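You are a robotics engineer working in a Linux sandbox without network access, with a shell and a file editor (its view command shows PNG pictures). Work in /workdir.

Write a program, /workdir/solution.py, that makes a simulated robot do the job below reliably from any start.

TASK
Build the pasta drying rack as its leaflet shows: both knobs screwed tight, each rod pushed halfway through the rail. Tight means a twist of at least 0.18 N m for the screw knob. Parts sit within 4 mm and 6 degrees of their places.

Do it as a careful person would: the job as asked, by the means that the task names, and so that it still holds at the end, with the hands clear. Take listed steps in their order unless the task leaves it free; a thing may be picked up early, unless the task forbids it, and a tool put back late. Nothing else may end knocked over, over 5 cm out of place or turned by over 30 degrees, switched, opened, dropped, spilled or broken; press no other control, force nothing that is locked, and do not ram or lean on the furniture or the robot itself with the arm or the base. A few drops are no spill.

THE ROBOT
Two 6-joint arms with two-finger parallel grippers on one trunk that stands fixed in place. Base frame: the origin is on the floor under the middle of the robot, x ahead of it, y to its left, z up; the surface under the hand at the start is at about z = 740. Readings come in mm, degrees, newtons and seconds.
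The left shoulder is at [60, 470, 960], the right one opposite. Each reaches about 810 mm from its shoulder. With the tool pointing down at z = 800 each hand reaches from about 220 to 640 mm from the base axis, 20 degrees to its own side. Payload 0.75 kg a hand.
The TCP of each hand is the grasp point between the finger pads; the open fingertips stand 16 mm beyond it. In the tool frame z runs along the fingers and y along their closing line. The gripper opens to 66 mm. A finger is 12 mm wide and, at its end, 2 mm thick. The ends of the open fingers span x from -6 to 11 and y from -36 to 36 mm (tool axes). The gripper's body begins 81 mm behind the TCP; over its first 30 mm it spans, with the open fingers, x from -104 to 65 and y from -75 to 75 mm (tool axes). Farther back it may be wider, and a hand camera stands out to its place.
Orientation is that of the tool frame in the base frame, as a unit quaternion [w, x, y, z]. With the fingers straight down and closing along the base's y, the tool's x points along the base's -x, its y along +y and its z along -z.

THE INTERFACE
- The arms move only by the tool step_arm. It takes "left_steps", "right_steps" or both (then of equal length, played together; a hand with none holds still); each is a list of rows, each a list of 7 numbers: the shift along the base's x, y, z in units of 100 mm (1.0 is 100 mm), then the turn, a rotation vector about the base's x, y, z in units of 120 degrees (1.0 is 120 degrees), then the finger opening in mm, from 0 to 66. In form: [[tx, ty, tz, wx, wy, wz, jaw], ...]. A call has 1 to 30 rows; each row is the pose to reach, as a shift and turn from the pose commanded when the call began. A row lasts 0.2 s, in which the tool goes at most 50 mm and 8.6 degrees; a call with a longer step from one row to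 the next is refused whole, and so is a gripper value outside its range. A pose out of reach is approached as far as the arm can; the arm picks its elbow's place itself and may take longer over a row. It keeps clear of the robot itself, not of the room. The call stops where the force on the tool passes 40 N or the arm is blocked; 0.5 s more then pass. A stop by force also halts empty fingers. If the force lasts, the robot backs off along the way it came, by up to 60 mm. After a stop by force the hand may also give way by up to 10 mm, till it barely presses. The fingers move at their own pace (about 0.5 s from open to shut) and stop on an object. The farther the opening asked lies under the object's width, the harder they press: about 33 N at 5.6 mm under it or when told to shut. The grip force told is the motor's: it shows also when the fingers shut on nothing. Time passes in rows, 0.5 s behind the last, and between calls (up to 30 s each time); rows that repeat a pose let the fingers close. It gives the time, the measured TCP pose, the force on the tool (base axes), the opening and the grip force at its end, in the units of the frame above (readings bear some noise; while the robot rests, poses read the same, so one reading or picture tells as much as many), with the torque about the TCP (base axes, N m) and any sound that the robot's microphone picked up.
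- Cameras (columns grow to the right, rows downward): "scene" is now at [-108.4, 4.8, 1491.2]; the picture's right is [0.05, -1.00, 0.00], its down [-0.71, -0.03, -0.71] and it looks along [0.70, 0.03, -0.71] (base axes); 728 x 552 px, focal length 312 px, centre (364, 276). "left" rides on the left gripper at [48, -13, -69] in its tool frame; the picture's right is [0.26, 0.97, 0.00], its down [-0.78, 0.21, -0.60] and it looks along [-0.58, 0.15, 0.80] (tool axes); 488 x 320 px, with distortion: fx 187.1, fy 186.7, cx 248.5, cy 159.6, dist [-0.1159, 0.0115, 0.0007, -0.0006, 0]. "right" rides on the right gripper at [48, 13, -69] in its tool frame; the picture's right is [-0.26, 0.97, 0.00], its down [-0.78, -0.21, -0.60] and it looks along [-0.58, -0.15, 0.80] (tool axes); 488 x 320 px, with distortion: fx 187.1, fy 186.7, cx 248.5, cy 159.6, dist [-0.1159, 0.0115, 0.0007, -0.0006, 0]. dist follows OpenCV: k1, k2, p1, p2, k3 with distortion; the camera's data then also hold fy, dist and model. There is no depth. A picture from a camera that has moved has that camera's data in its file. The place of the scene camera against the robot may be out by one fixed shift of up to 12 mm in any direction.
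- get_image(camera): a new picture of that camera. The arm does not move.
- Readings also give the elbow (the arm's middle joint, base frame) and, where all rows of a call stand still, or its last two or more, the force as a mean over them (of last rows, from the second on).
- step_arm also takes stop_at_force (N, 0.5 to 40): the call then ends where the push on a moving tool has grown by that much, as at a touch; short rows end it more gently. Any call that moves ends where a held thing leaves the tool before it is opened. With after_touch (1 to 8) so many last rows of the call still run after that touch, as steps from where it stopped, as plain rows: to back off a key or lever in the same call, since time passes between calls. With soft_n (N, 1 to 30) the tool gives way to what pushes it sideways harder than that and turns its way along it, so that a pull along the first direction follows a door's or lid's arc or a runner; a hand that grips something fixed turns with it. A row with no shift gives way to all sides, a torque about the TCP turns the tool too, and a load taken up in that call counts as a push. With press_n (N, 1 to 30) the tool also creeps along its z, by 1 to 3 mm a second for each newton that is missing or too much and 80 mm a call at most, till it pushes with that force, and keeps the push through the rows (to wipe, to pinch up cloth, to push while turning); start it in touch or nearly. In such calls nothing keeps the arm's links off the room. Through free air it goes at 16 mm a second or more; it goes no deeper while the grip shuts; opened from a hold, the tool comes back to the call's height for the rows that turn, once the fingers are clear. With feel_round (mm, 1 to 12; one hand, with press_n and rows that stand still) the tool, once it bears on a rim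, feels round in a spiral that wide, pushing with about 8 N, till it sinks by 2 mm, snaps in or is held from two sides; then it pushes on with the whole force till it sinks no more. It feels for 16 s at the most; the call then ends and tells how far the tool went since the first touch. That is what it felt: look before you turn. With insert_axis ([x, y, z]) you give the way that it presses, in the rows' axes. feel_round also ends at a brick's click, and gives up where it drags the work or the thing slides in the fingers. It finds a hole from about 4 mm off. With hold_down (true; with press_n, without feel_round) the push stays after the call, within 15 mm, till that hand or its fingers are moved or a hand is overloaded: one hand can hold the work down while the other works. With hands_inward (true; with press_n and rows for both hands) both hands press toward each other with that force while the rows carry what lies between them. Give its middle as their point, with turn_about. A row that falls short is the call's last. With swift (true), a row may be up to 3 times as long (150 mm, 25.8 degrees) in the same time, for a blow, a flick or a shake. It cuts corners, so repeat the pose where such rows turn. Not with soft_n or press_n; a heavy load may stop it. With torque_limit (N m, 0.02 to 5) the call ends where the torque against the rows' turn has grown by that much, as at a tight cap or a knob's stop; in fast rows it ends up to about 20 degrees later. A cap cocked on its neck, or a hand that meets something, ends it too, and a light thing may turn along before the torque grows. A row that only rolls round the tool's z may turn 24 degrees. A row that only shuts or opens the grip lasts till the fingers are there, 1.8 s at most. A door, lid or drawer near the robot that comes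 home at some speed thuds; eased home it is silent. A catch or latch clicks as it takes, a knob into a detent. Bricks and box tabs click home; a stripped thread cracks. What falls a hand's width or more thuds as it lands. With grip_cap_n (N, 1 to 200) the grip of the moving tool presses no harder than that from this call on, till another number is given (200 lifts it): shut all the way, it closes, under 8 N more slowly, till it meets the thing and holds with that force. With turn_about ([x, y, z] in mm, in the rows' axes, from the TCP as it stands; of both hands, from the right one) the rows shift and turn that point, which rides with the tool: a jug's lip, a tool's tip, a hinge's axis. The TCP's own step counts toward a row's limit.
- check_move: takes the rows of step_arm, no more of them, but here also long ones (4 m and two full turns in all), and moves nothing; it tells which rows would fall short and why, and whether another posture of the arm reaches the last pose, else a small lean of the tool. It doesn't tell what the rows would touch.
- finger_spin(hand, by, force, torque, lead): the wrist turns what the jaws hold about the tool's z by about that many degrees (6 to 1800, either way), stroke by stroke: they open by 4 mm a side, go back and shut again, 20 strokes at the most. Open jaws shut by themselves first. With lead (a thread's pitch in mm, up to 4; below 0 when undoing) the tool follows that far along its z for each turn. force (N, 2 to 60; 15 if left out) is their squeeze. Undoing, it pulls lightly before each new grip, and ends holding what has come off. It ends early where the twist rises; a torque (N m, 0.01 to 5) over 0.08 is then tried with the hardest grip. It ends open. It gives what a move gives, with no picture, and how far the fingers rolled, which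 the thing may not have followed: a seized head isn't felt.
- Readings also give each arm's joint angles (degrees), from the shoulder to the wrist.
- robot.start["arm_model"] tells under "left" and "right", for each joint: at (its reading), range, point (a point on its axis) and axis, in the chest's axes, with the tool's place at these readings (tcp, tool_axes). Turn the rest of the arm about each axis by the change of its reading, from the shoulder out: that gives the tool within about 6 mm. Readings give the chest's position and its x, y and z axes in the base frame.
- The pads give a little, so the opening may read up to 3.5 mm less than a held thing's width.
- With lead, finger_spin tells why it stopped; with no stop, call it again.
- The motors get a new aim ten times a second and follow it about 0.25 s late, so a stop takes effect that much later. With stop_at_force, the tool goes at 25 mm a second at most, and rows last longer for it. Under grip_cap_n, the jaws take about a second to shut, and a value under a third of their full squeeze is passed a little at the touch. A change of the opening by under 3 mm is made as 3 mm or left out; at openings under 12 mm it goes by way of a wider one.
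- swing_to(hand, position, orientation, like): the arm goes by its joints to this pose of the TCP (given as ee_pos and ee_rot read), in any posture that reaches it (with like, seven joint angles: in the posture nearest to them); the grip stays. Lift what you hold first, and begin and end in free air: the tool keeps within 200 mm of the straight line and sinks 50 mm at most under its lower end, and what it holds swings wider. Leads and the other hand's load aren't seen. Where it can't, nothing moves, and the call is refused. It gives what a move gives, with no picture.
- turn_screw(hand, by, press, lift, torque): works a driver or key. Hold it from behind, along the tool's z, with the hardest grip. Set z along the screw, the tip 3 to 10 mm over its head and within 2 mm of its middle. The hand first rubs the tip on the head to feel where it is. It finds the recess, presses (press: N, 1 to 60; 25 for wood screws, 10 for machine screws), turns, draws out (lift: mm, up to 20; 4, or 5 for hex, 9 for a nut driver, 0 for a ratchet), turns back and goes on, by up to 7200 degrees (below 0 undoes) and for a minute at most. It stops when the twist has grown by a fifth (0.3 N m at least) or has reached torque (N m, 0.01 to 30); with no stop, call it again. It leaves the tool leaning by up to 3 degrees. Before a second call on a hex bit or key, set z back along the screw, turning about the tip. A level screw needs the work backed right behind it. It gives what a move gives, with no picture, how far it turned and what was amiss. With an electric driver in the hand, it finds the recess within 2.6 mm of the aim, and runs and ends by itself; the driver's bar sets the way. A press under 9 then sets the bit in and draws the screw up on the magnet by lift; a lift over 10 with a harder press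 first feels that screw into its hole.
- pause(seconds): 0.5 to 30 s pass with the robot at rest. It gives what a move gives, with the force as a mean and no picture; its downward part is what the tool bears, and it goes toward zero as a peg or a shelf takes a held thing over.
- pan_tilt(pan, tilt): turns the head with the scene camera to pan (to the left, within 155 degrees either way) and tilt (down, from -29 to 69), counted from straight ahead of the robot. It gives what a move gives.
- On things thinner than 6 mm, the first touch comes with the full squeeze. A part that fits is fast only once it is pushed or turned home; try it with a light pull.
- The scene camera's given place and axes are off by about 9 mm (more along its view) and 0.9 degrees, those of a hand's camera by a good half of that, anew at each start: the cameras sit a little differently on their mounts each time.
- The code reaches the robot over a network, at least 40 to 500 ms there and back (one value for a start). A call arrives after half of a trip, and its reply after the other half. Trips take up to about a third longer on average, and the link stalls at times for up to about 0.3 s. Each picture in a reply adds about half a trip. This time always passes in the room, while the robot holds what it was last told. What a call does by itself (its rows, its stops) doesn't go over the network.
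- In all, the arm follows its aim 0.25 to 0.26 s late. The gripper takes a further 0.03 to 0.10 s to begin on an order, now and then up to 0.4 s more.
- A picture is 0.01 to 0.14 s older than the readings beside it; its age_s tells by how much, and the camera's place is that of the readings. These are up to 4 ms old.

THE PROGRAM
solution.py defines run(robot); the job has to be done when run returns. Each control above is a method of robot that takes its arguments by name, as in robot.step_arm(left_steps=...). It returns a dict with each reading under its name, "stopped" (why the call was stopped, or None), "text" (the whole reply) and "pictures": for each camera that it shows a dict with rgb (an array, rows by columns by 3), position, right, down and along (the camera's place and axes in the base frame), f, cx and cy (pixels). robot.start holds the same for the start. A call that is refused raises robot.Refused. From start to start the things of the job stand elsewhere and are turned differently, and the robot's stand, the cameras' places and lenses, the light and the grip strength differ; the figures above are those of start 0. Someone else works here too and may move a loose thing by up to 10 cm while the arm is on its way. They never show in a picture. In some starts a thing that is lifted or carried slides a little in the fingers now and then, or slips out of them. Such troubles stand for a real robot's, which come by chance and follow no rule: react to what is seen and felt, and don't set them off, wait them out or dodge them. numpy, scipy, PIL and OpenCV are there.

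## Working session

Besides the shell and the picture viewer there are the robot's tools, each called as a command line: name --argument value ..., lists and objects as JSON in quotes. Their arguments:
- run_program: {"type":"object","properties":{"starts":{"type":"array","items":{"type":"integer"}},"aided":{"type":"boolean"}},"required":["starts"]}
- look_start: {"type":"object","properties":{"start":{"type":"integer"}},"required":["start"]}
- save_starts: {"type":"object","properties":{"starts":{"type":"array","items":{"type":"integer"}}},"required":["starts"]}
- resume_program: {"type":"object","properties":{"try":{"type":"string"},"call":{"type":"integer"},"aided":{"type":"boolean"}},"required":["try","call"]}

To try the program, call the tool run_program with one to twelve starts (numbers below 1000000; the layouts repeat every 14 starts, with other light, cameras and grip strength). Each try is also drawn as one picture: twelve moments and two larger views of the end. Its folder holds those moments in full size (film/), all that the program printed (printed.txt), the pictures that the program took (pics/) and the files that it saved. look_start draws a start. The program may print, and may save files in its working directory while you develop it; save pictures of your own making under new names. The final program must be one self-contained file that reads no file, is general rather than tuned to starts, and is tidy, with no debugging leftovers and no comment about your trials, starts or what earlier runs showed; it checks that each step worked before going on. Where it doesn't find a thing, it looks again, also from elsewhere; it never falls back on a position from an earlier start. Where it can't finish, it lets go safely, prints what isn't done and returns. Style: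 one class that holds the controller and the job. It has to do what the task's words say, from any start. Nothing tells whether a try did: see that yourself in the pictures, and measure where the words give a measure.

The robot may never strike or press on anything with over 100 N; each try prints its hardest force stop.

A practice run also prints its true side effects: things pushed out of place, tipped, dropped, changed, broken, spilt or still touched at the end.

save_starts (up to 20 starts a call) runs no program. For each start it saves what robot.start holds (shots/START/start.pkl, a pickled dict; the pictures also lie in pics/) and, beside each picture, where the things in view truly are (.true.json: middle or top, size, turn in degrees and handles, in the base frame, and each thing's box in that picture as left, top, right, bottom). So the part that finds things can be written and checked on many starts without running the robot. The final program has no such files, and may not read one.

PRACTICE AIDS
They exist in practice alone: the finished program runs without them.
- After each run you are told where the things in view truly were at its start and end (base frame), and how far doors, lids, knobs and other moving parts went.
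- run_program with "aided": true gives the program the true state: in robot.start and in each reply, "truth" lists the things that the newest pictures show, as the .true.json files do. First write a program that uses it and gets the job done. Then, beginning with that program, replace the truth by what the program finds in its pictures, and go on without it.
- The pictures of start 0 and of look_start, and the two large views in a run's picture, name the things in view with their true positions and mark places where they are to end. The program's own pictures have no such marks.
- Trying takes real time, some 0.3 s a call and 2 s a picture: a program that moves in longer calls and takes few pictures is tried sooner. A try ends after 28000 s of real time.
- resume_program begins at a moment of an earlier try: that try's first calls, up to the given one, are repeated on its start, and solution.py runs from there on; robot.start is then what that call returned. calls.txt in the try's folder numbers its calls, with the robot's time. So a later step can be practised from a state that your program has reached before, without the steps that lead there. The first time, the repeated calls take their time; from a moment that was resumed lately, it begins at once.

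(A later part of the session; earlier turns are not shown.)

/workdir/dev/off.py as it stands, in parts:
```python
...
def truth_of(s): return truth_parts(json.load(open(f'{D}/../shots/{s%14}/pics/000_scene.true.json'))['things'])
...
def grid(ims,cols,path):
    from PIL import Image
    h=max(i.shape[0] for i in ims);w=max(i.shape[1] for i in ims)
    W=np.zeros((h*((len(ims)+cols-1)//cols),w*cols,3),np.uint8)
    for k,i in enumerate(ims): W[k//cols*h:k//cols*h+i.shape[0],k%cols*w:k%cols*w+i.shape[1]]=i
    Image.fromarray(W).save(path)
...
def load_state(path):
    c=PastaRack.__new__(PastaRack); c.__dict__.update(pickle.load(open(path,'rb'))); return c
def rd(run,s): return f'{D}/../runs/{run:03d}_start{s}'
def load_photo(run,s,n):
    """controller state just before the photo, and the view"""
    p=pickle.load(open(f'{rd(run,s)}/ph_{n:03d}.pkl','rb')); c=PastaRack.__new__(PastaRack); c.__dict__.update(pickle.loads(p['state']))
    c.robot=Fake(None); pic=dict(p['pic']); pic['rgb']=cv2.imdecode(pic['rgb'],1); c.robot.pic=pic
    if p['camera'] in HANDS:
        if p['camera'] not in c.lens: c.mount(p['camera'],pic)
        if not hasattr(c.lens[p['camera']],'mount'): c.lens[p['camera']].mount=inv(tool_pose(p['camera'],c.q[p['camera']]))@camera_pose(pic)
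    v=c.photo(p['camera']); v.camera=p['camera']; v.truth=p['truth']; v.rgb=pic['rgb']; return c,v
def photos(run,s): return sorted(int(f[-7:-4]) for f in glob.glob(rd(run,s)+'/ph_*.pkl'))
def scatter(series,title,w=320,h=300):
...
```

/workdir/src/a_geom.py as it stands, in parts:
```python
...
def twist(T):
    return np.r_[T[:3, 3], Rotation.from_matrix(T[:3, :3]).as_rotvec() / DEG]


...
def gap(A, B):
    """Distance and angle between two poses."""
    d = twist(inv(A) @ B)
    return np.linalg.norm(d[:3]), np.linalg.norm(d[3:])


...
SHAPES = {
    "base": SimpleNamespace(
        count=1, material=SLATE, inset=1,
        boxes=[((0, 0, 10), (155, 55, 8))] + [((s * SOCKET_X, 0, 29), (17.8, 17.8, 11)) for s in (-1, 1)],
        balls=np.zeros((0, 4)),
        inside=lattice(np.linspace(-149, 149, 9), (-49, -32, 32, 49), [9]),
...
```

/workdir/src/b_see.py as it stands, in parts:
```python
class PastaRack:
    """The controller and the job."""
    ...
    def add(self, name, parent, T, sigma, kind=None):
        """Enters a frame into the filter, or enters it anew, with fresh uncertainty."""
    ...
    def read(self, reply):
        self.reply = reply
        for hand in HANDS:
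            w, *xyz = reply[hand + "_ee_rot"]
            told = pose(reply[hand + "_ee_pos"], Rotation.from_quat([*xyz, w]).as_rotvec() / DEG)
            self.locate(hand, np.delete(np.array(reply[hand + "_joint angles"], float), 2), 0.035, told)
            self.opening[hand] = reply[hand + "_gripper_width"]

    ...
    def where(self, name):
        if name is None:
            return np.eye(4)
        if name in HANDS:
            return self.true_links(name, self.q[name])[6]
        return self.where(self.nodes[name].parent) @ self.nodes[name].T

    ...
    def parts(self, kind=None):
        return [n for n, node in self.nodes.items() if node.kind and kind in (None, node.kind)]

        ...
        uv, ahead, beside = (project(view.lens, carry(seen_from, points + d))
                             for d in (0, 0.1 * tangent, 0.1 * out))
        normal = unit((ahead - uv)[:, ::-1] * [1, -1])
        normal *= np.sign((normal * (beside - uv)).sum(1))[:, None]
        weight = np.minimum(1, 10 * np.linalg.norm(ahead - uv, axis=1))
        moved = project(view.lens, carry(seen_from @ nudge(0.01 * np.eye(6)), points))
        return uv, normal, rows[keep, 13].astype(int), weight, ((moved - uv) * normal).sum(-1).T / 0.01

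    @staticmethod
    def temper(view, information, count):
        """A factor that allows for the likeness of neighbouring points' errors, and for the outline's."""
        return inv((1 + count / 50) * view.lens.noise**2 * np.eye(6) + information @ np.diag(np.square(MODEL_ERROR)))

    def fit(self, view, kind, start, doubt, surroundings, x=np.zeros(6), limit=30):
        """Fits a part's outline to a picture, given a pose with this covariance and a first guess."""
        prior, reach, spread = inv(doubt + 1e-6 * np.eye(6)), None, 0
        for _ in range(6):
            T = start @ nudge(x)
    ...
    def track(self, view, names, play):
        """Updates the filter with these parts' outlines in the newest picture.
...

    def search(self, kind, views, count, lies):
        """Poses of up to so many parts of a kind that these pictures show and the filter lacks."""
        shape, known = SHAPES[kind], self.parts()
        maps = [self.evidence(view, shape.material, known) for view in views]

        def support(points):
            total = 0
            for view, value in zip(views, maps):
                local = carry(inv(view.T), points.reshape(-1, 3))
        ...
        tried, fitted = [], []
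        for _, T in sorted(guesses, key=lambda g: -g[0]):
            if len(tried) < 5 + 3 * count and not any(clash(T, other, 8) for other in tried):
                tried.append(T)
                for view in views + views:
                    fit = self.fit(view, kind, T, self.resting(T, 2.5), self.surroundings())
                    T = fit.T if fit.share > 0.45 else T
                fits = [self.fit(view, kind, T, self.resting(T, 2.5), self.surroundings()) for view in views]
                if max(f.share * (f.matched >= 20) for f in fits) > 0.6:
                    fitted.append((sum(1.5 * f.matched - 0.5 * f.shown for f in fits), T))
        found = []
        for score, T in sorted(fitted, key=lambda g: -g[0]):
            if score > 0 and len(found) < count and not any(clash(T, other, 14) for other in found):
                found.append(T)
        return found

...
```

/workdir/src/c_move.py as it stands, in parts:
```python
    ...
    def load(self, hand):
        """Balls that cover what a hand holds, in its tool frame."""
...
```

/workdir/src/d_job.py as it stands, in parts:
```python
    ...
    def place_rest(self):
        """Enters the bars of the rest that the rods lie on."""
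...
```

run_program --starts '[30,31,32,33,34,35,36,37,38,39,40,41]' --aided true

```text
start 30: the program ran to its end; ended at 114 s after 40 calls; force stops 0; side effects: none; picture: runs/021_start30/film.png
truly, at the start (base frame, mm): slate base middle [473.0, -69.0, 760.0], turned 176.0 degrees; square post middle [579.0, -178.0, 832.0], turned -87.0 degrees; square post middle [698.0, -142.0, 832.0], turned -91.0 degrees; drilled rail middle [671.0, -256.0, 752.0], turned -4.0 degrees; drying rod middle [383.0, 453.0, 758.0], turned -71.0 degrees; drying rod middle [393.0, 425.0, 758.0], turned -71.0 degrees; drying rod middle [402.0, 397.0, 758.0], turned -71.0 degrees; drying rod middle [412.0, 368.0, 758.0], turned -71.0 degrees; drying rod middle [421.0, 340.0, 758.0], turned -71.0 degrees; drying rod middle [431.0, 311.0, 758.0], turned -71.0 degrees; drying rod middle [441.0, 283.0, 758.0], turned -71.0 degrees; screw knob middle [424.0, 46.0, 754.0], turned 103.0 degrees; screw knob middle [324.0, -195.0, 754.0], turned -35.0 degrees; rod rest middle [411.0, 370.0, 749.0], turned -71.0 degrees; icing nozzle middle [445.0, -410.0, 760.0], turned -90.0 degrees
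truly, at the end (base frame, mm): slate base middle [473.0, -69.0, 760.0], turned 176.0 degrees; square post middle [579.0, -178.0, 832.0], turned -87.0 degrees; square post middle [698.0, -142.0, 832.0], turned -91.0 degrees; drilled rail middle [671.0, -256.0, 752.0], turned -4.0 degrees; drying rod middle [383.0, 453.0, 758.0], turned -71.0 degrees; drying rod middle [393.0, 425.0, 758.0], turned -71.0 degrees; drying rod middle [402.0, 397.0, 758.0], turned -71.0 degrees; drying rod middle [412.0, 368.0, 758.0], turned -71.0 degrees; drying rod middle [421.0, 340.0, 758.0], turned -71.0 degrees; drying rod middle [431.0, 311.0, 758.0], turned -71.0 degrees; drying rod middle [441.0, 283.0, 758.0], turned -71.0 degrees; screw knob middle [424.0, 46.0, 754.0], turned 103.0 degrees; screw knob middle [324.0, -195.0, 754.0], turned -35.0 degrees; icing nozzle middle [445.0, -410.0, 760.0], turned -90.0 degrees; icing nozzle middle [457.0, -465.0, 760.0], turned -90.0 degrees; icing nozzle middle [445.0, -520.0, 760.0], turned -90.0 degrees
real 212 cpu 26

start 31: the program ran to its end; ended at 100 s after 40 calls; force stops 0; side effects: none; picture: runs/021_start31/film.png
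truly, at the start (base frame, mm): slate base middle [562.0, 112.0, 760.0], turned -3.0 degrees; square post middle [575.0, -183.0, 832.0], turned -95.0 degrees; square post middle [673.0, -115.0, 832.0], turned -114.0 degrees; drilled rail middle [666.0, -366.0, 752.0], turned -29.0 degrees; drying rod middle [520.0, 418.0, 758.0], turned -54.0 degrees; drying rod middle [538.0, 394.0, 758.0], turned -54.0 degrees; drying rod middle [556.0, 370.0, 758.0], turned -54.0 degrees; drying rod middle [574.0, 346.0, 758.0], turned -54.0 degrees; drying rod middle [592.0, 322.0, 758.0], turned -54.0 degrees; drying rod middle [609.0, 298.0, 758.0], turned -54.0 degrees; drying rod middle [627.0, 273.0, 758.0], turned -54.0 degrees; screw knob middle [439.0, -116.0, 754.0], turned -142.0 degrees; screw knob middle [386.0, -11.0, 754.0], turned 37.0 degrees; rod rest middle [573.0, 347.0, 749.0], turned -54.0 degrees
truly, at the end (base frame, mm): slate base middle [562.0, 112.0, 760.0], turned -3.0 degrees; square post middle [575.0, -183.0, 832.0], turned -95.0 degrees; square post middle [673.0, -115.0, 832.0], turned -114.0 degrees; drilled rail middle [666.0, -366.0, 752.0], turned -29.0 degrees; drying rod middle [520.0, 418.0, 758.0], turned -54.0 degrees; drying rod middle [538.0, 394.0, 758.0], turned -54.0 degrees; drying rod middle [556.0, 370.0, 758.0], turned -54.0 degrees; drying rod middle [574.0, 346.0, 758.0], turned -54.0 degrees; drying rod middle [592.0, 322.0, 758.0], turned -54.0 degrees; drying rod middle [609.0, 298.0, 758.0], turned -54.0 degrees; drying rod middle [627.0, 273.0, 758.0], turned -54.0 degrees; screw knob middle [439.0, -116.0, 754.0], turned -142.0 degrees; screw knob middle [386.0, -11.0, 754.0], turned 37.0 degrees; icing nozzle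 middle [495.0, -460.0, 760.0], turned -90.0 degrees
real 206 cpu 25

start 32: the program ran to its end; ended at 114 s after 40 calls; force stops 0; side effects: none; picture: runs/021_start32/film.png
truly, at the start (base frame, mm): slate base middle [429.0, 209.0, 760.0], turned 179.0 degrees; square post middle [554.0, -115.0, 832.0], turned -128.0 degrees; square post middle [723.0, -77.0, 832.0], turned -102.0 degrees; drilled rail middle [644.0, -297.0, 752.0], turned -164.0 degrees; drying rod middle [480.0, 490.0, 758.0], turned -87.0 degrees; drying rod middle [481.0, 460.0, 758.0], turned -87.0 degrees; drying rod middle [483.0, 430.0, 758.0], turned -87.0 degrees; drying rod middle [485.0, 400.0, 758.0], turned -87.0 degrees; drying rod middle [487.0, 370.0, 758.0], turned -87.0 degrees; drying rod middle [488.0, 340.0, 758.0], turned -87.0 degrees; drying rod middle [490.0, 310.0, 758.0], turned -87.0 degrees; screw knob middle [333.0, -202.0, 754.0], turned -53.0 degrees; screw knob middle [616.0, -168.0, 754.0], turned -70.0 degrees; rod rest middle [485.0, 402.0, 749.0], turned -87.0 degrees; icing nozzle middle [445.0, -360.0, 760.0], turned -90.0 degrees; icing nozzle middle [457.0, -415.0, 760.0], turned -90.0 degrees
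truly, at the end (base frame, mm): slate base middle [429.0, 209.0, 760.0], turned 179.0 degrees; square post middle [554.0, -115.0, 832.0], turned -128.0 degrees; square post middle [723.0, -77.0, 832.0], turned -102.0 degrees; drilled rail middle [644.0, -297.0, 752.0], turned -164.0 degrees; drying rod middle [480.0, 490.0, 758.0], turned -87.0 degrees; drying rod middle [481.0, 460.0, 758.0], turned -87.0 degrees; drying rod middle [483.0, 430.0, 758.0], turned -87.0 degrees; drying rod middle [485.0, 400.0, 758.0], turned -87.0 degrees; drying rod middle [487.0, 370.0, 758.0], turned -87.0 degrees; drying rod middle [488.0, 340.0, 758.0], turned -87.0 degrees; drying rod middle [490.0, 310.0, 758.0], turned -87.0 degrees; screw knob middle [333.0, -202.0, 754.0], turned -53.0 degrees; screw knob middle [616.0, -168.0, 754.0], turned -70.0 degrees; icing nozzle middle [457.0, -415.0, 760.0], turned -90.0 degrees; icing nozzle middle [445.0, -470.0, 760.0], turned -90.0 degrees; icing nozzle middle [445.0, -360.0, 760.0], turned -90.0 degrees
real 209 cpu 25

start 33: the program ran to its end; ended at 115 s after 39 calls; force stops 0; side effects: none; picture: runs/021_start33/film.png
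truly, at the start (base frame, mm): slate base middle [554.0, -66.0, 760.0], turned -16.0 degrees; square post middle [641.0, -197.0, 832.0], turned -88.0 degrees; square post middle [711.0, -238.0, 832.0], turned -82.0 degrees; drilled rail middle [585.0, -329.0, 752.0], turned -174.0 degrees; drying rod middle [469.0, 290.0, 758.0], turned -72.0 degrees; drying rod middle [478.0, 261.0, 758.0], turned -72.0 degrees; drying rod middle [488.0, 233.0, 758.0], turned -72.0 degrees; drying rod middle [497.0, 204.0, 758.0], turned -72.0 degrees; drying rod middle [507.0, 176.0, 758.0], turned -72.0 degrees; drying rod middle [516.0, 147.0, 758.0], turned -72.0 degrees; drying rod middle [526.0, 119.0, 758.0], turned -72.0 degrees; screw knob middle [484.0, -210.0, 754.0], turned -160.0 degrees; screw knob middle [588.0, -233.0, 754.0], turned -52.0 degrees; icing nozzle middle [495.0, -460.0, 760.0], turned -90.0 degrees; rod rest middle [497.0, 206.0, 749.0], turned -72.0 degrees; icing nozzle middle [507.0, -515.0, 760.0], turned -90.0 degrees
truly, at the end (base frame, mm): slate base middle [554.0, -66.0, 760.0], turned -16.0 degrees; square post middle [641.0, -197.0, 832.0], turned -88.0 degrees; square post middle [711.0, -238.0, 832.0], turned -82.0 degrees; drilled rail middle [585.0, -329.0, 752.0], turned -174.0 degrees; drying rod middle [469.0, 290.0, 758.0], turned -72.0 degrees; drying rod middle [478.0, 261.0, 758.0], turned -72.0 degrees; drying rod middle [488.0, 233.0, 758.0], turned -72.0 degrees; drying rod middle [497.0, 204.0, 758.0], turned -72.0 degrees; drying rod middle [507.0, 176.0, 758.0], turned -72.0 degrees; drying rod middle [516.0, 147.0, 758.0], turned -72.0 degrees; drying rod middle [526.0, 119.0, 758.0], turned -72.0 degrees; screw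 knob middle [484.0, -210.0, 754.0], turned -160.0 degrees; screw knob middle [588.0, -233.0, 754.0], turned -52.0 degrees; icing nozzle middle [495.0, -460.0, 760.0], turned -90.0 degrees
real 232 cpu 31

start 34: the program ran to its end; ended at 122 s after 42 calls; force stops 0; side effects: none; picture: runs/021_start34/film.png
truly, at the start (base frame, mm): slate base middle [455.0, 109.0, 760.0], turned -87.0 degrees; square post middle [559.0, -82.0, 832.0], turned -119.0 degrees; square post middle [729.0, -121.0, 832.0], turned -108.0 degrees; drilled rail middle [626.0, -276.0, 752.0], turned 27.0 degrees; drying rod middle [547.0, 533.0, 758.0], turned -105.0 degrees; drying rod middle [540.0, 504.0, 758.0], turned -105.0 degrees; drying rod middle [532.0, 475.0, 758.0], turned -105.0 degrees; drying rod middle [524.0, 446.0, 758.0], turned -105.0 degrees; drying rod middle [516.0, 417.0, 758.0], turned -105.0 degrees; drying rod middle [508.0, 388.0, 758.0], turned -105.0 degrees; drying rod middle [501.0, 359.0, 758.0], turned -105.0 degrees; screw knob middle [561.0, 189.0, 754.0], turned 20.0 degrees; screw knob middle [616.0, 121.0, 754.0], turned 145.0 degrees; rod rest middle [524.0, 447.0, 749.0], turned -105.0 degrees; icing nozzle middle [445.0, -360.0, 760.0], turned -90.0 degrees; icing nozzle middle [457.0, -415.0, 760.0], turned -90.0 degrees
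truly, at the end (base frame, mm): slate base middle [455.0, 109.0, 760.0], turned -87.0 degrees; square post middle [559.0, -82.0, 832.0], turned -119.0 degrees; square post middle [729.0, -121.0, 832.0], turned -108.0 degrees; drilled rail middle [626.0, -276.0, 752.0], turned 27.0 degrees; drying rod middle [547.0, 533.0, 758.0], turned -105.0 degrees; drying rod middle [540.0, 504.0, 758.0], turned -105.0 degrees; drying rod middle [532.0, 475.0, 758.0], turned -105.0 degrees; drying rod middle [524.0, 446.0, 758.0], turned -105.0 degrees; drying rod middle [516.0, 417.0, 758.0], turned -105.0 degrees; drying rod middle [508.0, 388.0, 758.0], turned -105.0 degrees; drying rod middle [501.0, 359.0, 758.0], turned -105.0 degrees; screw knob middle [561.0, 189.0, 754.0], turned 20.0 degrees; screw knob middle [616.0, 121.0, 754.0], turned 145.0 degrees; icing nozzle middle [457.0, -415.0, 760.0], turned -90.0 degrees; icing nozzle middle [445.0, -470.0, 760.0], turned -90.0 degrees; icing nozzle middle [445.0, -360.0, 760.0], turned -90.0 degrees
real 247 cpu 30

start 35: the program ran to its end; ended at 112 s after 40 calls; force stops 0; side effects: none; picture: runs/021_start35/film.png
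truly, at the start (base frame, mm): slate base middle [374.0, 171.0, 760.0], turned -93.0 degrees; square post middle [483.0, -61.0, 832.0], turned -120.0 degrees; square post middle [713.0, 98.0, 832.0], turned -83.0 degrees; drilled rail middle [447.0, -162.0, 752.0], turned -11.0 degrees; drying rod middle [477.0, 555.0, 758.0], turned -87.0 degrees; drying rod middle [478.0, 525.0, 758.0], turned -87.0 degrees; drying rod middle [479.0, 495.0, 758.0], turned -87.0 degrees; drying rod middle [481.0, 465.0, 758.0], turned -87.0 degrees; drying rod middle [482.0, 435.0, 758.0], turned -87.0 degrees; drying rod middle [483.0, 405.0, 758.0], turned -87.0 degrees; drying rod middle [485.0, 375.0, 758.0], turned -87.0 degrees; screw knob middle [500.0, 34.0, 754.0], turned -113.0 degrees; screw knob middle [507.0, 263.0, 754.0], turned 32.0 degrees; rod rest middle [480.0, 467.0, 749.0], turned -87.0 degrees; icing nozzle middle [445.0, -260.0, 760.0], turned -90.0 degrees; icing nozzle middle [457.0, -315.0, 760.0], turned -90.0 degrees
truly, at the end (base frame, mm): slate base middle [374.0, 171.0, 760.0], turned -93.0 degrees; square post middle [483.0, -61.0, 832.0], turned -120.0 degrees; square post middle [713.0, 98.0, 832.0], turned -83.0 degrees; drilled rail middle [447.0, -162.0, 752.0], turned -11.0 degrees; drying rod middle [477.0, 555.0, 758.0], turned -87.0 degrees; drying rod middle [478.0, 525.0, 758.0], turned -87.0 degrees; drying rod middle [479.0, 495.0, 758.0], turned -87.0 degrees; drying rod middle [481.0, 465.0, 758.0], turned -87.0 degrees; drying rod middle [482.0, 435.0, 758.0], turned -87.0 degrees; drying rod middle [483.0, 405.0, 758.0], turned -87.0 degrees; drying rod middle [485.0, 375.0, 758.0], turned -87.0 degrees; screw knob middle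 [500.0, 34.0, 754.0], turned -113.0 degrees; screw knob middle [507.0, 263.0, 754.0], turned 32.0 degrees; icing nozzle middle [457.0, -425.0, 760.0], turned -90.0 degrees; icing nozzle middle [445.0, -370.0, 760.0], turned -90.0 degrees; icing nozzle middle [457.0, -315.0, 760.0], turned -90.0 degrees
real 239 cpu 30

start 36: the program ran to its end; ended at 117 s after 41 calls; force stops 0; side effects: none; picture: runs/021_start36/film.png
truly, at the start (base frame, mm): slate base middle [608.0, 33.0, 760.0], turned -60.0 degrees; square post middle [527.0, -194.0, 832.0], turned -123.0 degrees; square post middle [662.0, -240.0, 832.0], turned -123.0 degrees; drilled rail middle [553.0, -326.0, 752.0], turned 6.0 degrees; drying rod middle [525.0, 429.0, 758.0], turned -126.0 degrees; drying rod middle [508.0, 405.0, 758.0], turned -126.0 degrees; drying rod middle [490.0, 381.0, 758.0], turned -126.0 degrees; drying rod middle [472.0, 357.0, 758.0], turned -126.0 degrees; drying rod middle [454.0, 333.0, 758.0], turned -126.0 degrees; drying rod middle [437.0, 308.0, 758.0], turned -126.0 degrees; drying rod middle [419.0, 284.0, 758.0], turned -126.0 degrees; screw knob middle [404.0, -95.0, 754.0], turned -109.0 degrees; screw knob middle [392.0, -1.0, 754.0], turned 119.0 degrees; rod rest middle [473.0, 358.0, 749.0], turned -126.0 degrees
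truly, at the end (base frame, mm): slate base middle [608.0, 33.0, 760.0], turned -60.0 degrees; square post middle [527.0, -194.0, 832.0], turned -123.0 degrees; square post middle [662.0, -240.0, 832.0], turned -123.0 degrees; drilled rail middle [553.0, -326.0, 752.0], turned 6.0 degrees; drying rod middle [525.0, 429.0, 758.0], turned -126.0 degrees; drying rod middle [508.0, 405.0, 758.0], turned -126.0 degrees; drying rod middle [490.0, 381.0, 758.0], turned -126.0 degrees; drying rod middle [472.0, 357.0, 758.0], turned -126.0 degrees; drying rod middle [454.0, 333.0, 758.0], turned -126.0 degrees; drying rod middle [437.0, 308.0, 758.0], turned -126.0 degrees; drying rod middle [419.0, 284.0, 758.0], turned -126.0 degrees; screw knob middle [404.0, -95.0, 754.0], turned -109.0 degrees; screw knob middle [392.0, -1.0, 754.0], turned 119.0 degrees; icing nozzle middle [495.0, -410.0, 760.0], turned -90.0 degrees; icing nozzle middle [507.0, -465.0, 760.0], turned -90.0 degrees
real 236 cpu 30

start 37: the program ran to its end; ended at 97 s after 39 calls; force stops 0; side effects: none; picture: runs/021_start37/film.png
truly, at the start (base frame, mm): slate base middle [449.0, 97.0, 760.0], turned 97.0 degrees; square post middle [642.0, -38.0, 832.0], turned -100.0 degrees; square post middle [701.0, -70.0, 832.0], turned -90.0 degrees; drilled rail middle [521.0, -214.0, 752.0], turned -1.0 degrees; drying rod middle [509.0, 488.0, 758.0], turned -92.0 degrees; drying rod middle [508.0, 458.0, 758.0], turned -92.0 degrees; drying rod middle [507.0, 428.0, 758.0], turned -92.0 degrees; drying rod middle [506.0, 398.0, 758.0], turned -92.0 degrees; drying rod middle [504.0, 368.0, 758.0], turned -92.0 degrees; drying rod middle [503.0, 338.0, 758.0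], turned -92.0 degrees; drying rod middle [502.0, 308.0, 758.0], turned -92.0 degrees; screw knob middle [518.0, -335.0, 754.0], turned 143.0 degrees; screw knob middle [617.0, -114.0, 754.0], turned 43.0 degrees; rod rest middle [506.0, 399.0, 749.0], turned -92.0 degrees; icing nozzle middle [445.0, -360.0, 760.0], turned -90.0 degrees; icing nozzle middle [457.0, -415.0, 760.0], turned -90.0 degrees
truly, at the end (base frame, mm): slate base middle [449.0, 97.0, 760.0], turned 97.0 degrees; square post middle [642.0, -38.0, 832.0], turned -100.0 degrees; square post middle [701.0, -70.0, 832.0], turned -90.0 degrees; drilled rail middle [521.0, -214.0, 752.0], turned -1.0 degrees; drying rod middle [509.0, 488.0, 758.0], turned -92.0 degrees; drying rod middle [508.0, 458.0, 758.0], turned -92.0 degrees; drying rod middle [507.0, 428.0, 758.0], turned -92.0 degrees; drying rod middle [506.0, 398.0, 758.0], turned -92.0 degrees; drying rod middle [504.0, 368.0, 758.0], turned -92.0 degrees; drying rod middle [503.0, 338.0, 758.0], turned -92.0 degrees; drying rod middle [502.0, 308.0, 758.0], turned -92.0 degrees; screw knob middle [518.0, -335.0, 754.0], turned 143.0 degrees; screw knob middle [617.0, -114.0, 754.0], turned 43.0 degrees; icing nozzle middle [457.0, -415.0, 760.0], turned -90.0 degrees; icing nozzle middle [445.0, -470.0, 760.0], turned -90.0 degrees; icing nozzle middle [445.0, -360.0, 760.0], turned -90.0 degrees
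real 174 cpu 25

start 38: the program ran to its end; ended at 106 s after 39 calls; force stops 0; side effects: none; picture: runs/021_start38/film.png
truly, at the start (base frame, mm): slate base middle [553.0, 3.0, 760.0], turned 180.0 degrees; square post middle [449.0, -108.0, 832.0], turned -113.0 degrees; square post middle [710.0, -131.0, 832.0], turned -124.0 degrees; drilled rail middle [587.0, -253.0, 752.0], turned 176.0 degrees; drying rod middle [415.0, 514.0, 758.0], turned -78.0 degrees; drying rod middle [422.0, 485.0, 758.0], turned -78.0 degrees; drying rod middle [428.0, 456.0, 758.0], turned -78.0 degrees; drying rod middle [434.0, 426.0, 758.0], turned -78.0 degrees; drying rod middle [440.0, 397.0, 758.0], turned -78.0 degrees; drying rod middle [446.0, 368.0, 758.0], turned -78.0 degrees; drying rod middle [453.0, 338.0, 758.0], turned -78.0 degrees; screw knob middle [298.0, -79.0, 754.0], turned -176.0 degrees; screw knob middle [569.0, 145.0, 754.0], turned -148.0 degrees; rod rest middle [434.0, 428.0, 749.0], turned -78.0 degrees; pasta rack leaflet middle [788.0, 349.0, 873.0], turned -96.0 degrees
truly, at the end (base frame, mm): slate base middle [553.0, 3.0, 760.0], turned 180.0 degrees; square post middle [449.0, -108.0, 832.0], turned -113.0 degrees; square post middle [710.0, -131.0, 832.0], turned -124.0 degrees; drilled rail middle [587.0, -253.0, 752.0], turned 176.0 degrees; drying rod middle [415.0, 514.0, 758.0], turned -78.0 degrees; drying rod middle [422.0, 485.0, 758.0], turned -78.0 degrees; drying rod middle [428.0, 456.0, 758.0], turned -78.0 degrees; drying rod middle [434.0, 426.0, 758.0], turned -78.0 degrees; drying rod middle [440.0, 397.0, 758.0], turned -78.0 degrees; drying rod middle [446.0, 368.0, 758.0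], turned -78.0 degrees; drying rod middle [453.0, 338.0, 758.0], turned -78.0 degrees; screw knob middle [298.0, -79.0, 754.0], turned -176.0 degrees; screw knob middle [569.0, 145.0, 754.0], turned -148.0 degrees; icing nozzle middle [457.0, -415.0, 760.0], turned -90.0 degrees; icing nozzle middle [445.0, -470.0, 760.0], turned -90.0 degrees; icing nozzle middle [445.0, -360.0, 760.0], turned -90.0 degrees
real 207 cpu 24

start 39: the program ran to its end; ended at 103 s after 39 calls; force stops 0; side effects: none; picture: runs/021_start39/film.png
truly, at the start (base frame, mm): slate base middle [474.0, 68.0, 760.0], turned 121.0 degrees; square post middle [547.0, -131.0, 832.0], turned -87.0 degrees; square post middle [653.0, -128.0, 832.0], turned -62.0 degrees; drilled rail middle [493.0, -279.0, 752.0], turned -5.0 degrees; drying rod middle [473.0, 473.0, 758.0], turned -65.0 degrees; drying rod middle [486.0, 445.0, 758.0], turned -65.0 degrees; drying rod middle [499.0, 418.0, 758.0], turned -65.0 degrees; drying rod middle [511.0, 391.0, 758.0], turned -65.0 degrees; drying rod middle [524.0, 364.0, 758.0], turned -65.0 degrees; drying rod middle [536.0, 336.0, 758.0], turned -65.0 degrees; drying rod middle [549.0, 309.0, 758.0], turned -65.0 degrees; screw knob middle [431.0, -163.0, 754.0], turned 126.0 degrees; screw knob middle [626.0, -186.0, 754.0], turned 5.0 degrees; rod rest middle [510.0, 392.0, 749.0], turned -65.0 degrees; icing nozzle middle [445.0, -360.0, 760.0], turned -90.0 degrees; icing nozzle middle [457.0, -415.0, 760.0], turned -90.0 degrees
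truly, at the end (base frame, mm): slate base middle [474.0, 68.0, 760.0], turned 121.0 degrees; square post middle [547.0, -131.0, 832.0], turned -87.0 degrees; square post middle [653.0, -128.0, 832.0], turned -62.0 degrees; drilled rail middle [493.0, -279.0, 752.0], turned -5.0 degrees; drying rod middle [473.0, 473.0, 758.0], turned -65.0 degrees; drying rod middle [486.0, 445.0, 758.0], turned -65.0 degrees; drying rod middle [499.0, 418.0, 758.0], turned -65.0 degrees; drying rod middle [511.0, 391.0, 758.0], turned -65.0 degrees; drying rod middle [524.0, 364.0, 758.0], turned -65.0 degrees; drying rod middle [536.0, 336.0, 758.0], turned -65.0 degrees; drying rod middle [549.0, 309.0, 758.0], turned -65.0 degrees; screw knob middle [431.0, -163.0, 754.0], turned 126.0 degrees; screw knob middle [626.0, -186.0, 754.0], turned 5.0 degrees; icing nozzle middle [457.0, -415.0, 760.0], turned -90.0 degrees; icing nozzle middle [445.0, -470.0, 760.0], turned -90.0 degrees; icing nozzle middle [445.0, -360.0, 760.0], turned -90.0 degrees
real 208 cpu 25

start 40: the program ran to its end; ended at 106 s after 39 calls; force stops 0; side effects: none; picture: runs/021_start40/film.png
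truly, at the start (base frame, mm): slate base middle [486.0, -13.0, 760.0], turned 30.0 degrees; square post middle [489.0, -200.0, 832.0], turned -82.0 degrees; square post middle [655.0, -231.0, 832.0], turned -125.0 degrees; drilled rail middle [590.0, -289.0, 752.0], turned 4.0 degrees; drying rod middle [412.0, 409.0, 758.0], turned -81.0 degrees; drying rod middle [417.0, 380.0, 758.0], turned -81.0 degrees; drying rod middle [422.0, 350.0, 758.0], turned -81.0 degrees; drying rod middle [427.0, 320.0, 758.0], turned -81.0 degrees; drying rod middle [432.0, 291.0, 758.0], turned -81.0 degrees; drying rod middle [436.0, 261.0, 758.0], turned -81.0 degrees; drying rod middle [441.0, 232.0, 758.0], turned -81.0 degrees; screw knob middle [589.0, -424.0, 754.0], turned 156.0 degrees; screw knob middle [454.0, -355.0, 754.0], turned 161.0 degrees; rod rest middle [426.0, 322.0, 749.0], turned -81.0 degrees; icing nozzle middle [445.0, -460.0, 760.0], turned -90.0 degrees; icing nozzle middle [457.0, -515.0, 760.0], turned -90.0 degrees
truly, at the end (base frame, mm): slate base middle [486.0, -13.0, 760.0], turned 30.0 degrees; square post middle [489.0, -200.0, 832.0], turned -82.0 degrees; square post middle [655.0, -231.0, 832.0], turned -125.0 degrees; drilled rail middle [590.0, -289.0, 752.0], turned 4.0 degrees; drying rod middle [412.0, 409.0, 758.0], turned -81.0 degrees; drying rod middle [417.0, 380.0, 758.0], turned -81.0 degrees; drying rod middle [422.0, 350.0, 758.0], turned -81.0 degrees; drying rod middle [427.0, 320.0, 758.0], turned -81.0 degrees; drying rod middle [432.0, 291.0, 758.0], turned -81.0 degrees; drying rod middle [436.0, 261.0, 758.0], turned -81.0 degrees; drying rod middle [441.0, 232.0, 758.0], turned -81.0 degrees; screw knob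 middle [589.0, -424.0, 754.0], turned 156.0 degrees; screw knob middle [454.0, -355.0, 754.0], turned 161.0 degrees; icing nozzle middle [445.0, -460.0, 760.0], turned -90.0 degrees; icing nozzle middle [457.0, -515.0, 760.0], turned -90.0 degrees; rod rest middle [426.0, 322.0, 749.0], turned -81.0 degrees
real 196 cpu 25

start 41: the program ran to its end; ended at 95 s after 37 calls; force stops 0; side effects: none; picture: runs/021_start41/film.png
truly, at the start (base frame, mm): slate base middle [598.0, 16.0, 760.0], turned -90.0 degrees; square post middle [510.0, -247.0, 832.0], turned -53.0 degrees; square post middle [744.0, -167.0, 832.0], turned -119.0 degrees; drilled rail middle [718.0, -315.0, 752.0], turned -2.0 degrees; drying rod middle [525.0, 429.0, 758.0], turned -92.0 degrees; drying rod middle [524.0, 399.0, 758.0], turned -92.0 degrees; drying rod middle [523.0, 369.0, 758.0], turned -92.0 degrees; drying rod middle [522.0, 339.0, 758.0], turned -92.0 degrees; drying rod middle [521.0, 309.0, 758.0], turned -92.0 degrees; drying rod middle [520.0, 279.0, 758.0], turned -92.0 degrees; drying rod middle [520.0, 249.0, 758.0], turned -92.0 degrees; screw knob middle [426.0, 47.0, 754.0], turned 58.0 degrees; screw knob middle [313.0, -178.0, 754.0], turned -102.0 degrees; rod rest middle [522.0, 341.0, 749.0], turned -92.0 degrees
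truly, at the end (base frame, mm): slate base middle [598.0, 16.0, 760.0], turned -90.0 degrees; square post middle [510.0, -247.0, 832.0], turned -53.0 degrees; square post middle [744.0, -167.0, 832.0], turned -119.0 degrees; drilled rail middle [718.0, -315.0, 752.0], turned -2.0 degrees; drying rod middle [525.0, 429.0, 758.0], turned -92.0 degrees; drying rod middle [524.0, 399.0, 758.0], turned -92.0 degrees; drying rod middle [523.0, 369.0, 758.0], turned -92.0 degrees; drying rod middle [522.0, 339.0, 758.0], turned -92.0 degrees; drying rod middle [521.0, 309.0, 758.0], turned -92.0 degrees; drying rod middle [520.0, 279.0, 758.0], turned -92.0 degrees; drying rod middle [520.0, 249.0, 758.0], turned -92.0 degrees; screw knob middle [426.0, 47.0, 754.0], turned 58.0 degrees; screw knob middle [313.0, -178.0, 754.0], turned -102.0 degrees; icing nozzle middle [495.0, -460.0, 760.0], turned -90.0 degrees
real 196 cpu 27
```

```bash
cd /workdir/dev && cat >> off.py <<'E'
def scan_views(run,st,first=0):
    """state at the end of the overview that starts after call `first`, and its views"""
    V=[]; started=False
    for n in photos(run,st):
        if n<=first: continue
        c,v=load_photo(run,st,n); f=f'{rd(run,st)}/fit_{n:03d}.pkl'
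        if v.camera=='scene' and not started: started=True; continue
        if not started: continue
        v.T,v.balls,v.fits=pickle.load(open(f,'rb')); v.n=n
        if v.fits: V.append(v)
        if v.camera=='scene':
            v.T=c.where('shot'); v.fits=c.track(v,c.parts(),{}); return c,V
def err_to_truth(c,st,kind,T):
    tr=truth_of(st); shift=c.where('base 1')[:2,3]-tr[0][1][:2,3]
    return min(np.linalg.norm(t[:2,3]+shift-T[:2,3]) for k,t in tr if k==kind)
E
for s in $(seq 30 41); do echo $s $(grep -a search ../runs/021_start$s/log.txt | awk '{print $2,$3}' | tr '\n' ' '); done
cat > t40.py <<'E'
from off import *
import sys
for st in range(30,42):
    c=load_state(sorted(glob.glob(rd(21,st)+'/ck_*.pkl'),key=lambda f:int(f.split('_')[-1][:-4]))[-1])
    F=[pickle.load(open(f,'rb'))[2] for f in sorted(glob.glob(rd(21,st)+'/fit_*.pkl'))]
    print(st,' '.join(f"{n[:2]}{err_to_truth(c,st,c.nodes[n].kind,c.where(n)):.0f}({sum(f[n].seen for f in F if n in f)}/{sum(f[n].shown>15 for f in F if n in f)})" for n in c.parts()))
E
python3 t40.py
```

```text
30 base 1/1 rod 7/7 rail 1/1 post 2/2 knob 2/2
31 base 1/1 rod 7/7 rail 1/1 post 2/2 knob 2/2
32 base 1/1 rod 7/7 rail 1/1 post 2/2 knob 2/2
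33 base 1/1 rod 6/7 rail 1/1 post 2/2 knob 2/2 rod 1/1
34 base 1/1 rod 6/7 rail 1/1 post 2/2 knob 2/2 rod 1/1
35 base 1/1 rod 6/7 rail 1/1 post 2/2 knob 2/2 rod 1/1
36 base 1/1 rod 5/7 rail 1/1 post 2/2 knob 2/2 rod 2/2
37 base 1/1 rod 7/7 rail 1/1 post 2/2 knob 2/2
38 base 1/1 rod 7/7 rail 1/1 post 2/2 knob 2/2
39 base 1/1 rod 7/7 rail 1/1 post 2/2 knob 2/2
40 base 1/1 rod 7/7 rail 1/1 post 2/2 knob 2/2
41 base 1/1 rod 7/7 rail 1/1 post 2/2 knob 2/2
30 ba0(13/13) ro4(3/4) ro3(4/4) ro4(3/3) ro4(3/3) ro4(3/3) ro5(3/3) ro4(3/3) ra1(4/4) po1(3/4) po2(3/3) kn1(5/5) kn1(5/5)
31 ba0(13/13) ro1(6/6) ro0(6/6) ro0(6/6) ro1(5/5) ro0(5/5) ro1(5/5) ro1(5/5) ra2(4/4) po1(4/4) po1(4/4) kn1(5/5) kn1(5/5)
32 ba0(13/13) ro1(6/6) ro1(5/4) ro1(5/3) ro1(4/3) ro1(4/3) ro2(3/3) ro1(6/6) ra2(3/3) po2(2/2) po2(5/5) kn1(3/3) kn3(2/2)
33 ba0(13/13) ro2(6/6) ro2(4/6) ro2(4/5) ro2(4/4) ro2(5/5) ro457(0/0) ra3(4/4) po3(5/5) po2(6/6) kn1(5/5) kn2(4/4) ro1(4/5)
34 ba0(13/13) ro1(6/6) ro2(2/3) ro2(3/4) ro2(2/4) ro2(3/4) ro2(3/4) ra2(6/6) po1(6/6) po2(4/4) kn1(6/6) kn1(5/4) ro4(6/5)
35 ba0(13/13) ro2(6/5) ro3(3/3) ro3(4/4) ro3(4/4) ro2(4/3) ro3(3/3) ra3(5/5) po1(5/5) po2(4/4) kn1(5/5) kn2(6/6) ro3(6/6)
36 ba0(13/13) ro5(4/4) ro3(4/4) ro4(4/4) ro4(3/5) ro4(3/5) ra3(6/6) po2(6/5) po2(4/4) kn1(1/1) kn2(4/4) ro4(4/4) ro3(4/4)
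37 ba0(13/13) ro2(6/6) ro3(3/5) ro2(4/4) ro3(3/4) ro3(4/4) ro3(4/4) ro510(0/0) ra1(6/6) po1(4/3) po2(2/2) kn1(4/4) kn1(3/3)
38 ba0(13/13) ro2(4/4) ro1(4/4) ro1(3/3) ro2(2/2) ro2(3/3) ro2(3/3) ro3(3/3) ra2(6/6) po1(5/5) po1(5/5) kn1(3/2) kn1(5/5)
39 ba0(13/13) ro2(5/5) ro1(6/6) ro1(5/4) ro1(6/4) ro2(5/3) ro2(5/3) ro3(5/5) ra2(6/6) po1(6/6) po1(5/5) kn1(6/6) kn2(5/5)
40 ba0(13/13) ro3(4/5) ro2(4/5) ro2(4/5) ro2(4/5) ro3(3/3) ro1(5/5) ro4(3/4) ra1(6/6) po1(6/6) po2(4/4) kn1(4/4) kn1(5/4)
41 ba0(13/13) ro1(6/6) ro3(5/4) ro3(4/4) ro1(4/5) ro2(4/5) ro2(4/5) ro3(4/4) ra2(5/5) po2(3/3) po2(5/5) kn2(5/5) kn3(2/2)
```

```bash
cd /workdir/dev && cat > t41.py <<'E'
import sys
from off import *
import off, inspect, textwrap
src=open('../src/b_see.py').read(); i=src.index('    def search('); j=src.index('    @staticmethod\n    def resting')
code=textwrap.dedent(src[i:j]).replace("            if max(f.share","            LOG.append((kind,T,_,fits))\n            if max(f.share")
LOG=[]; off.LOG=LOG; exec(code,off.__dict__); PastaRack.search=off.search
out=[]
for run,st in [(21,s) for s in range(30,42)][int(sys.argv[1])::2]:
    c,V=scan_views(run,st)
    for kind in ('rod','rail','post','knob'):
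        LOG.clear(); c.search(kind,V,SHAPES[kind].count,SHAPES[kind].lies[:1])
        for k,T,sup,fits in LOG: out.append((st,k,err_to_truth(c,st,k,T),twist(T)[[0,1,5]],sup,[(f.matched,f.shown,f.wrong,f.shift) for f in fits]))
        # enter the true ones
        got=[]
        for k,T,sup,fits in sorted(LOG,key=lambda l:-sum(f.matched for f in l[3])):
            if err_to_truth(c,st,k,T)<12 and all(gap(T,G)[0]>18 for G in got): got.append(T); c.add(f'{k} {len(got)}',None,T,[1]*6,k)
        if kind=='rod': c.place_rest()
        if len(got)<SHAPES[kind].count: print(st,kind,len(got))
pickle.dump(out,open(f'cand{sys.argv[1]}.pkl','wb'))
E
export OMP_NUM_THREADS=1 OPENBLAS_NUM_THREADS=1; (python3 t41.py 0 & python3 t41.py 1; wait)
cat > t42.py <<'E'
from off import *
C=pickle.load(open('cand0.pkl','rb'))+pickle.load(open('cand1.pkl','rb'))
P=[]
for kind in ('rod','rail','post','knob'):
    def F(c):
        m,s,w,sh=np.array(c[5],float).T; return m.sum()/max(s.sum(),1),(w*s).sum()/max(s.sum(),1),m.sum(),c[4]/max((s>0).sum(),1)
    A=np.array([F(c) for c in C if c[1]==kind and c[2]<10]); B=np.array([F(c) for c in C if c[1]==kind and c[2]>=10]).reshape(-1,4)
    P+=[scatter([(B[:,0],B[:,j],(255,0,0)),(A[:,0],A[:,j],(0,0,255))],f'{kind} share-{t}',400,260) for j,t in ((1,'wrong'),(2,'matched'),(3,'support'))]
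grid(P,3,'m.png')
E
python3 t42.py
```

```text
34 rod 6
36 rod 5
33 rod 6
35 rod 6
35 knob 1
37 rod 6
```

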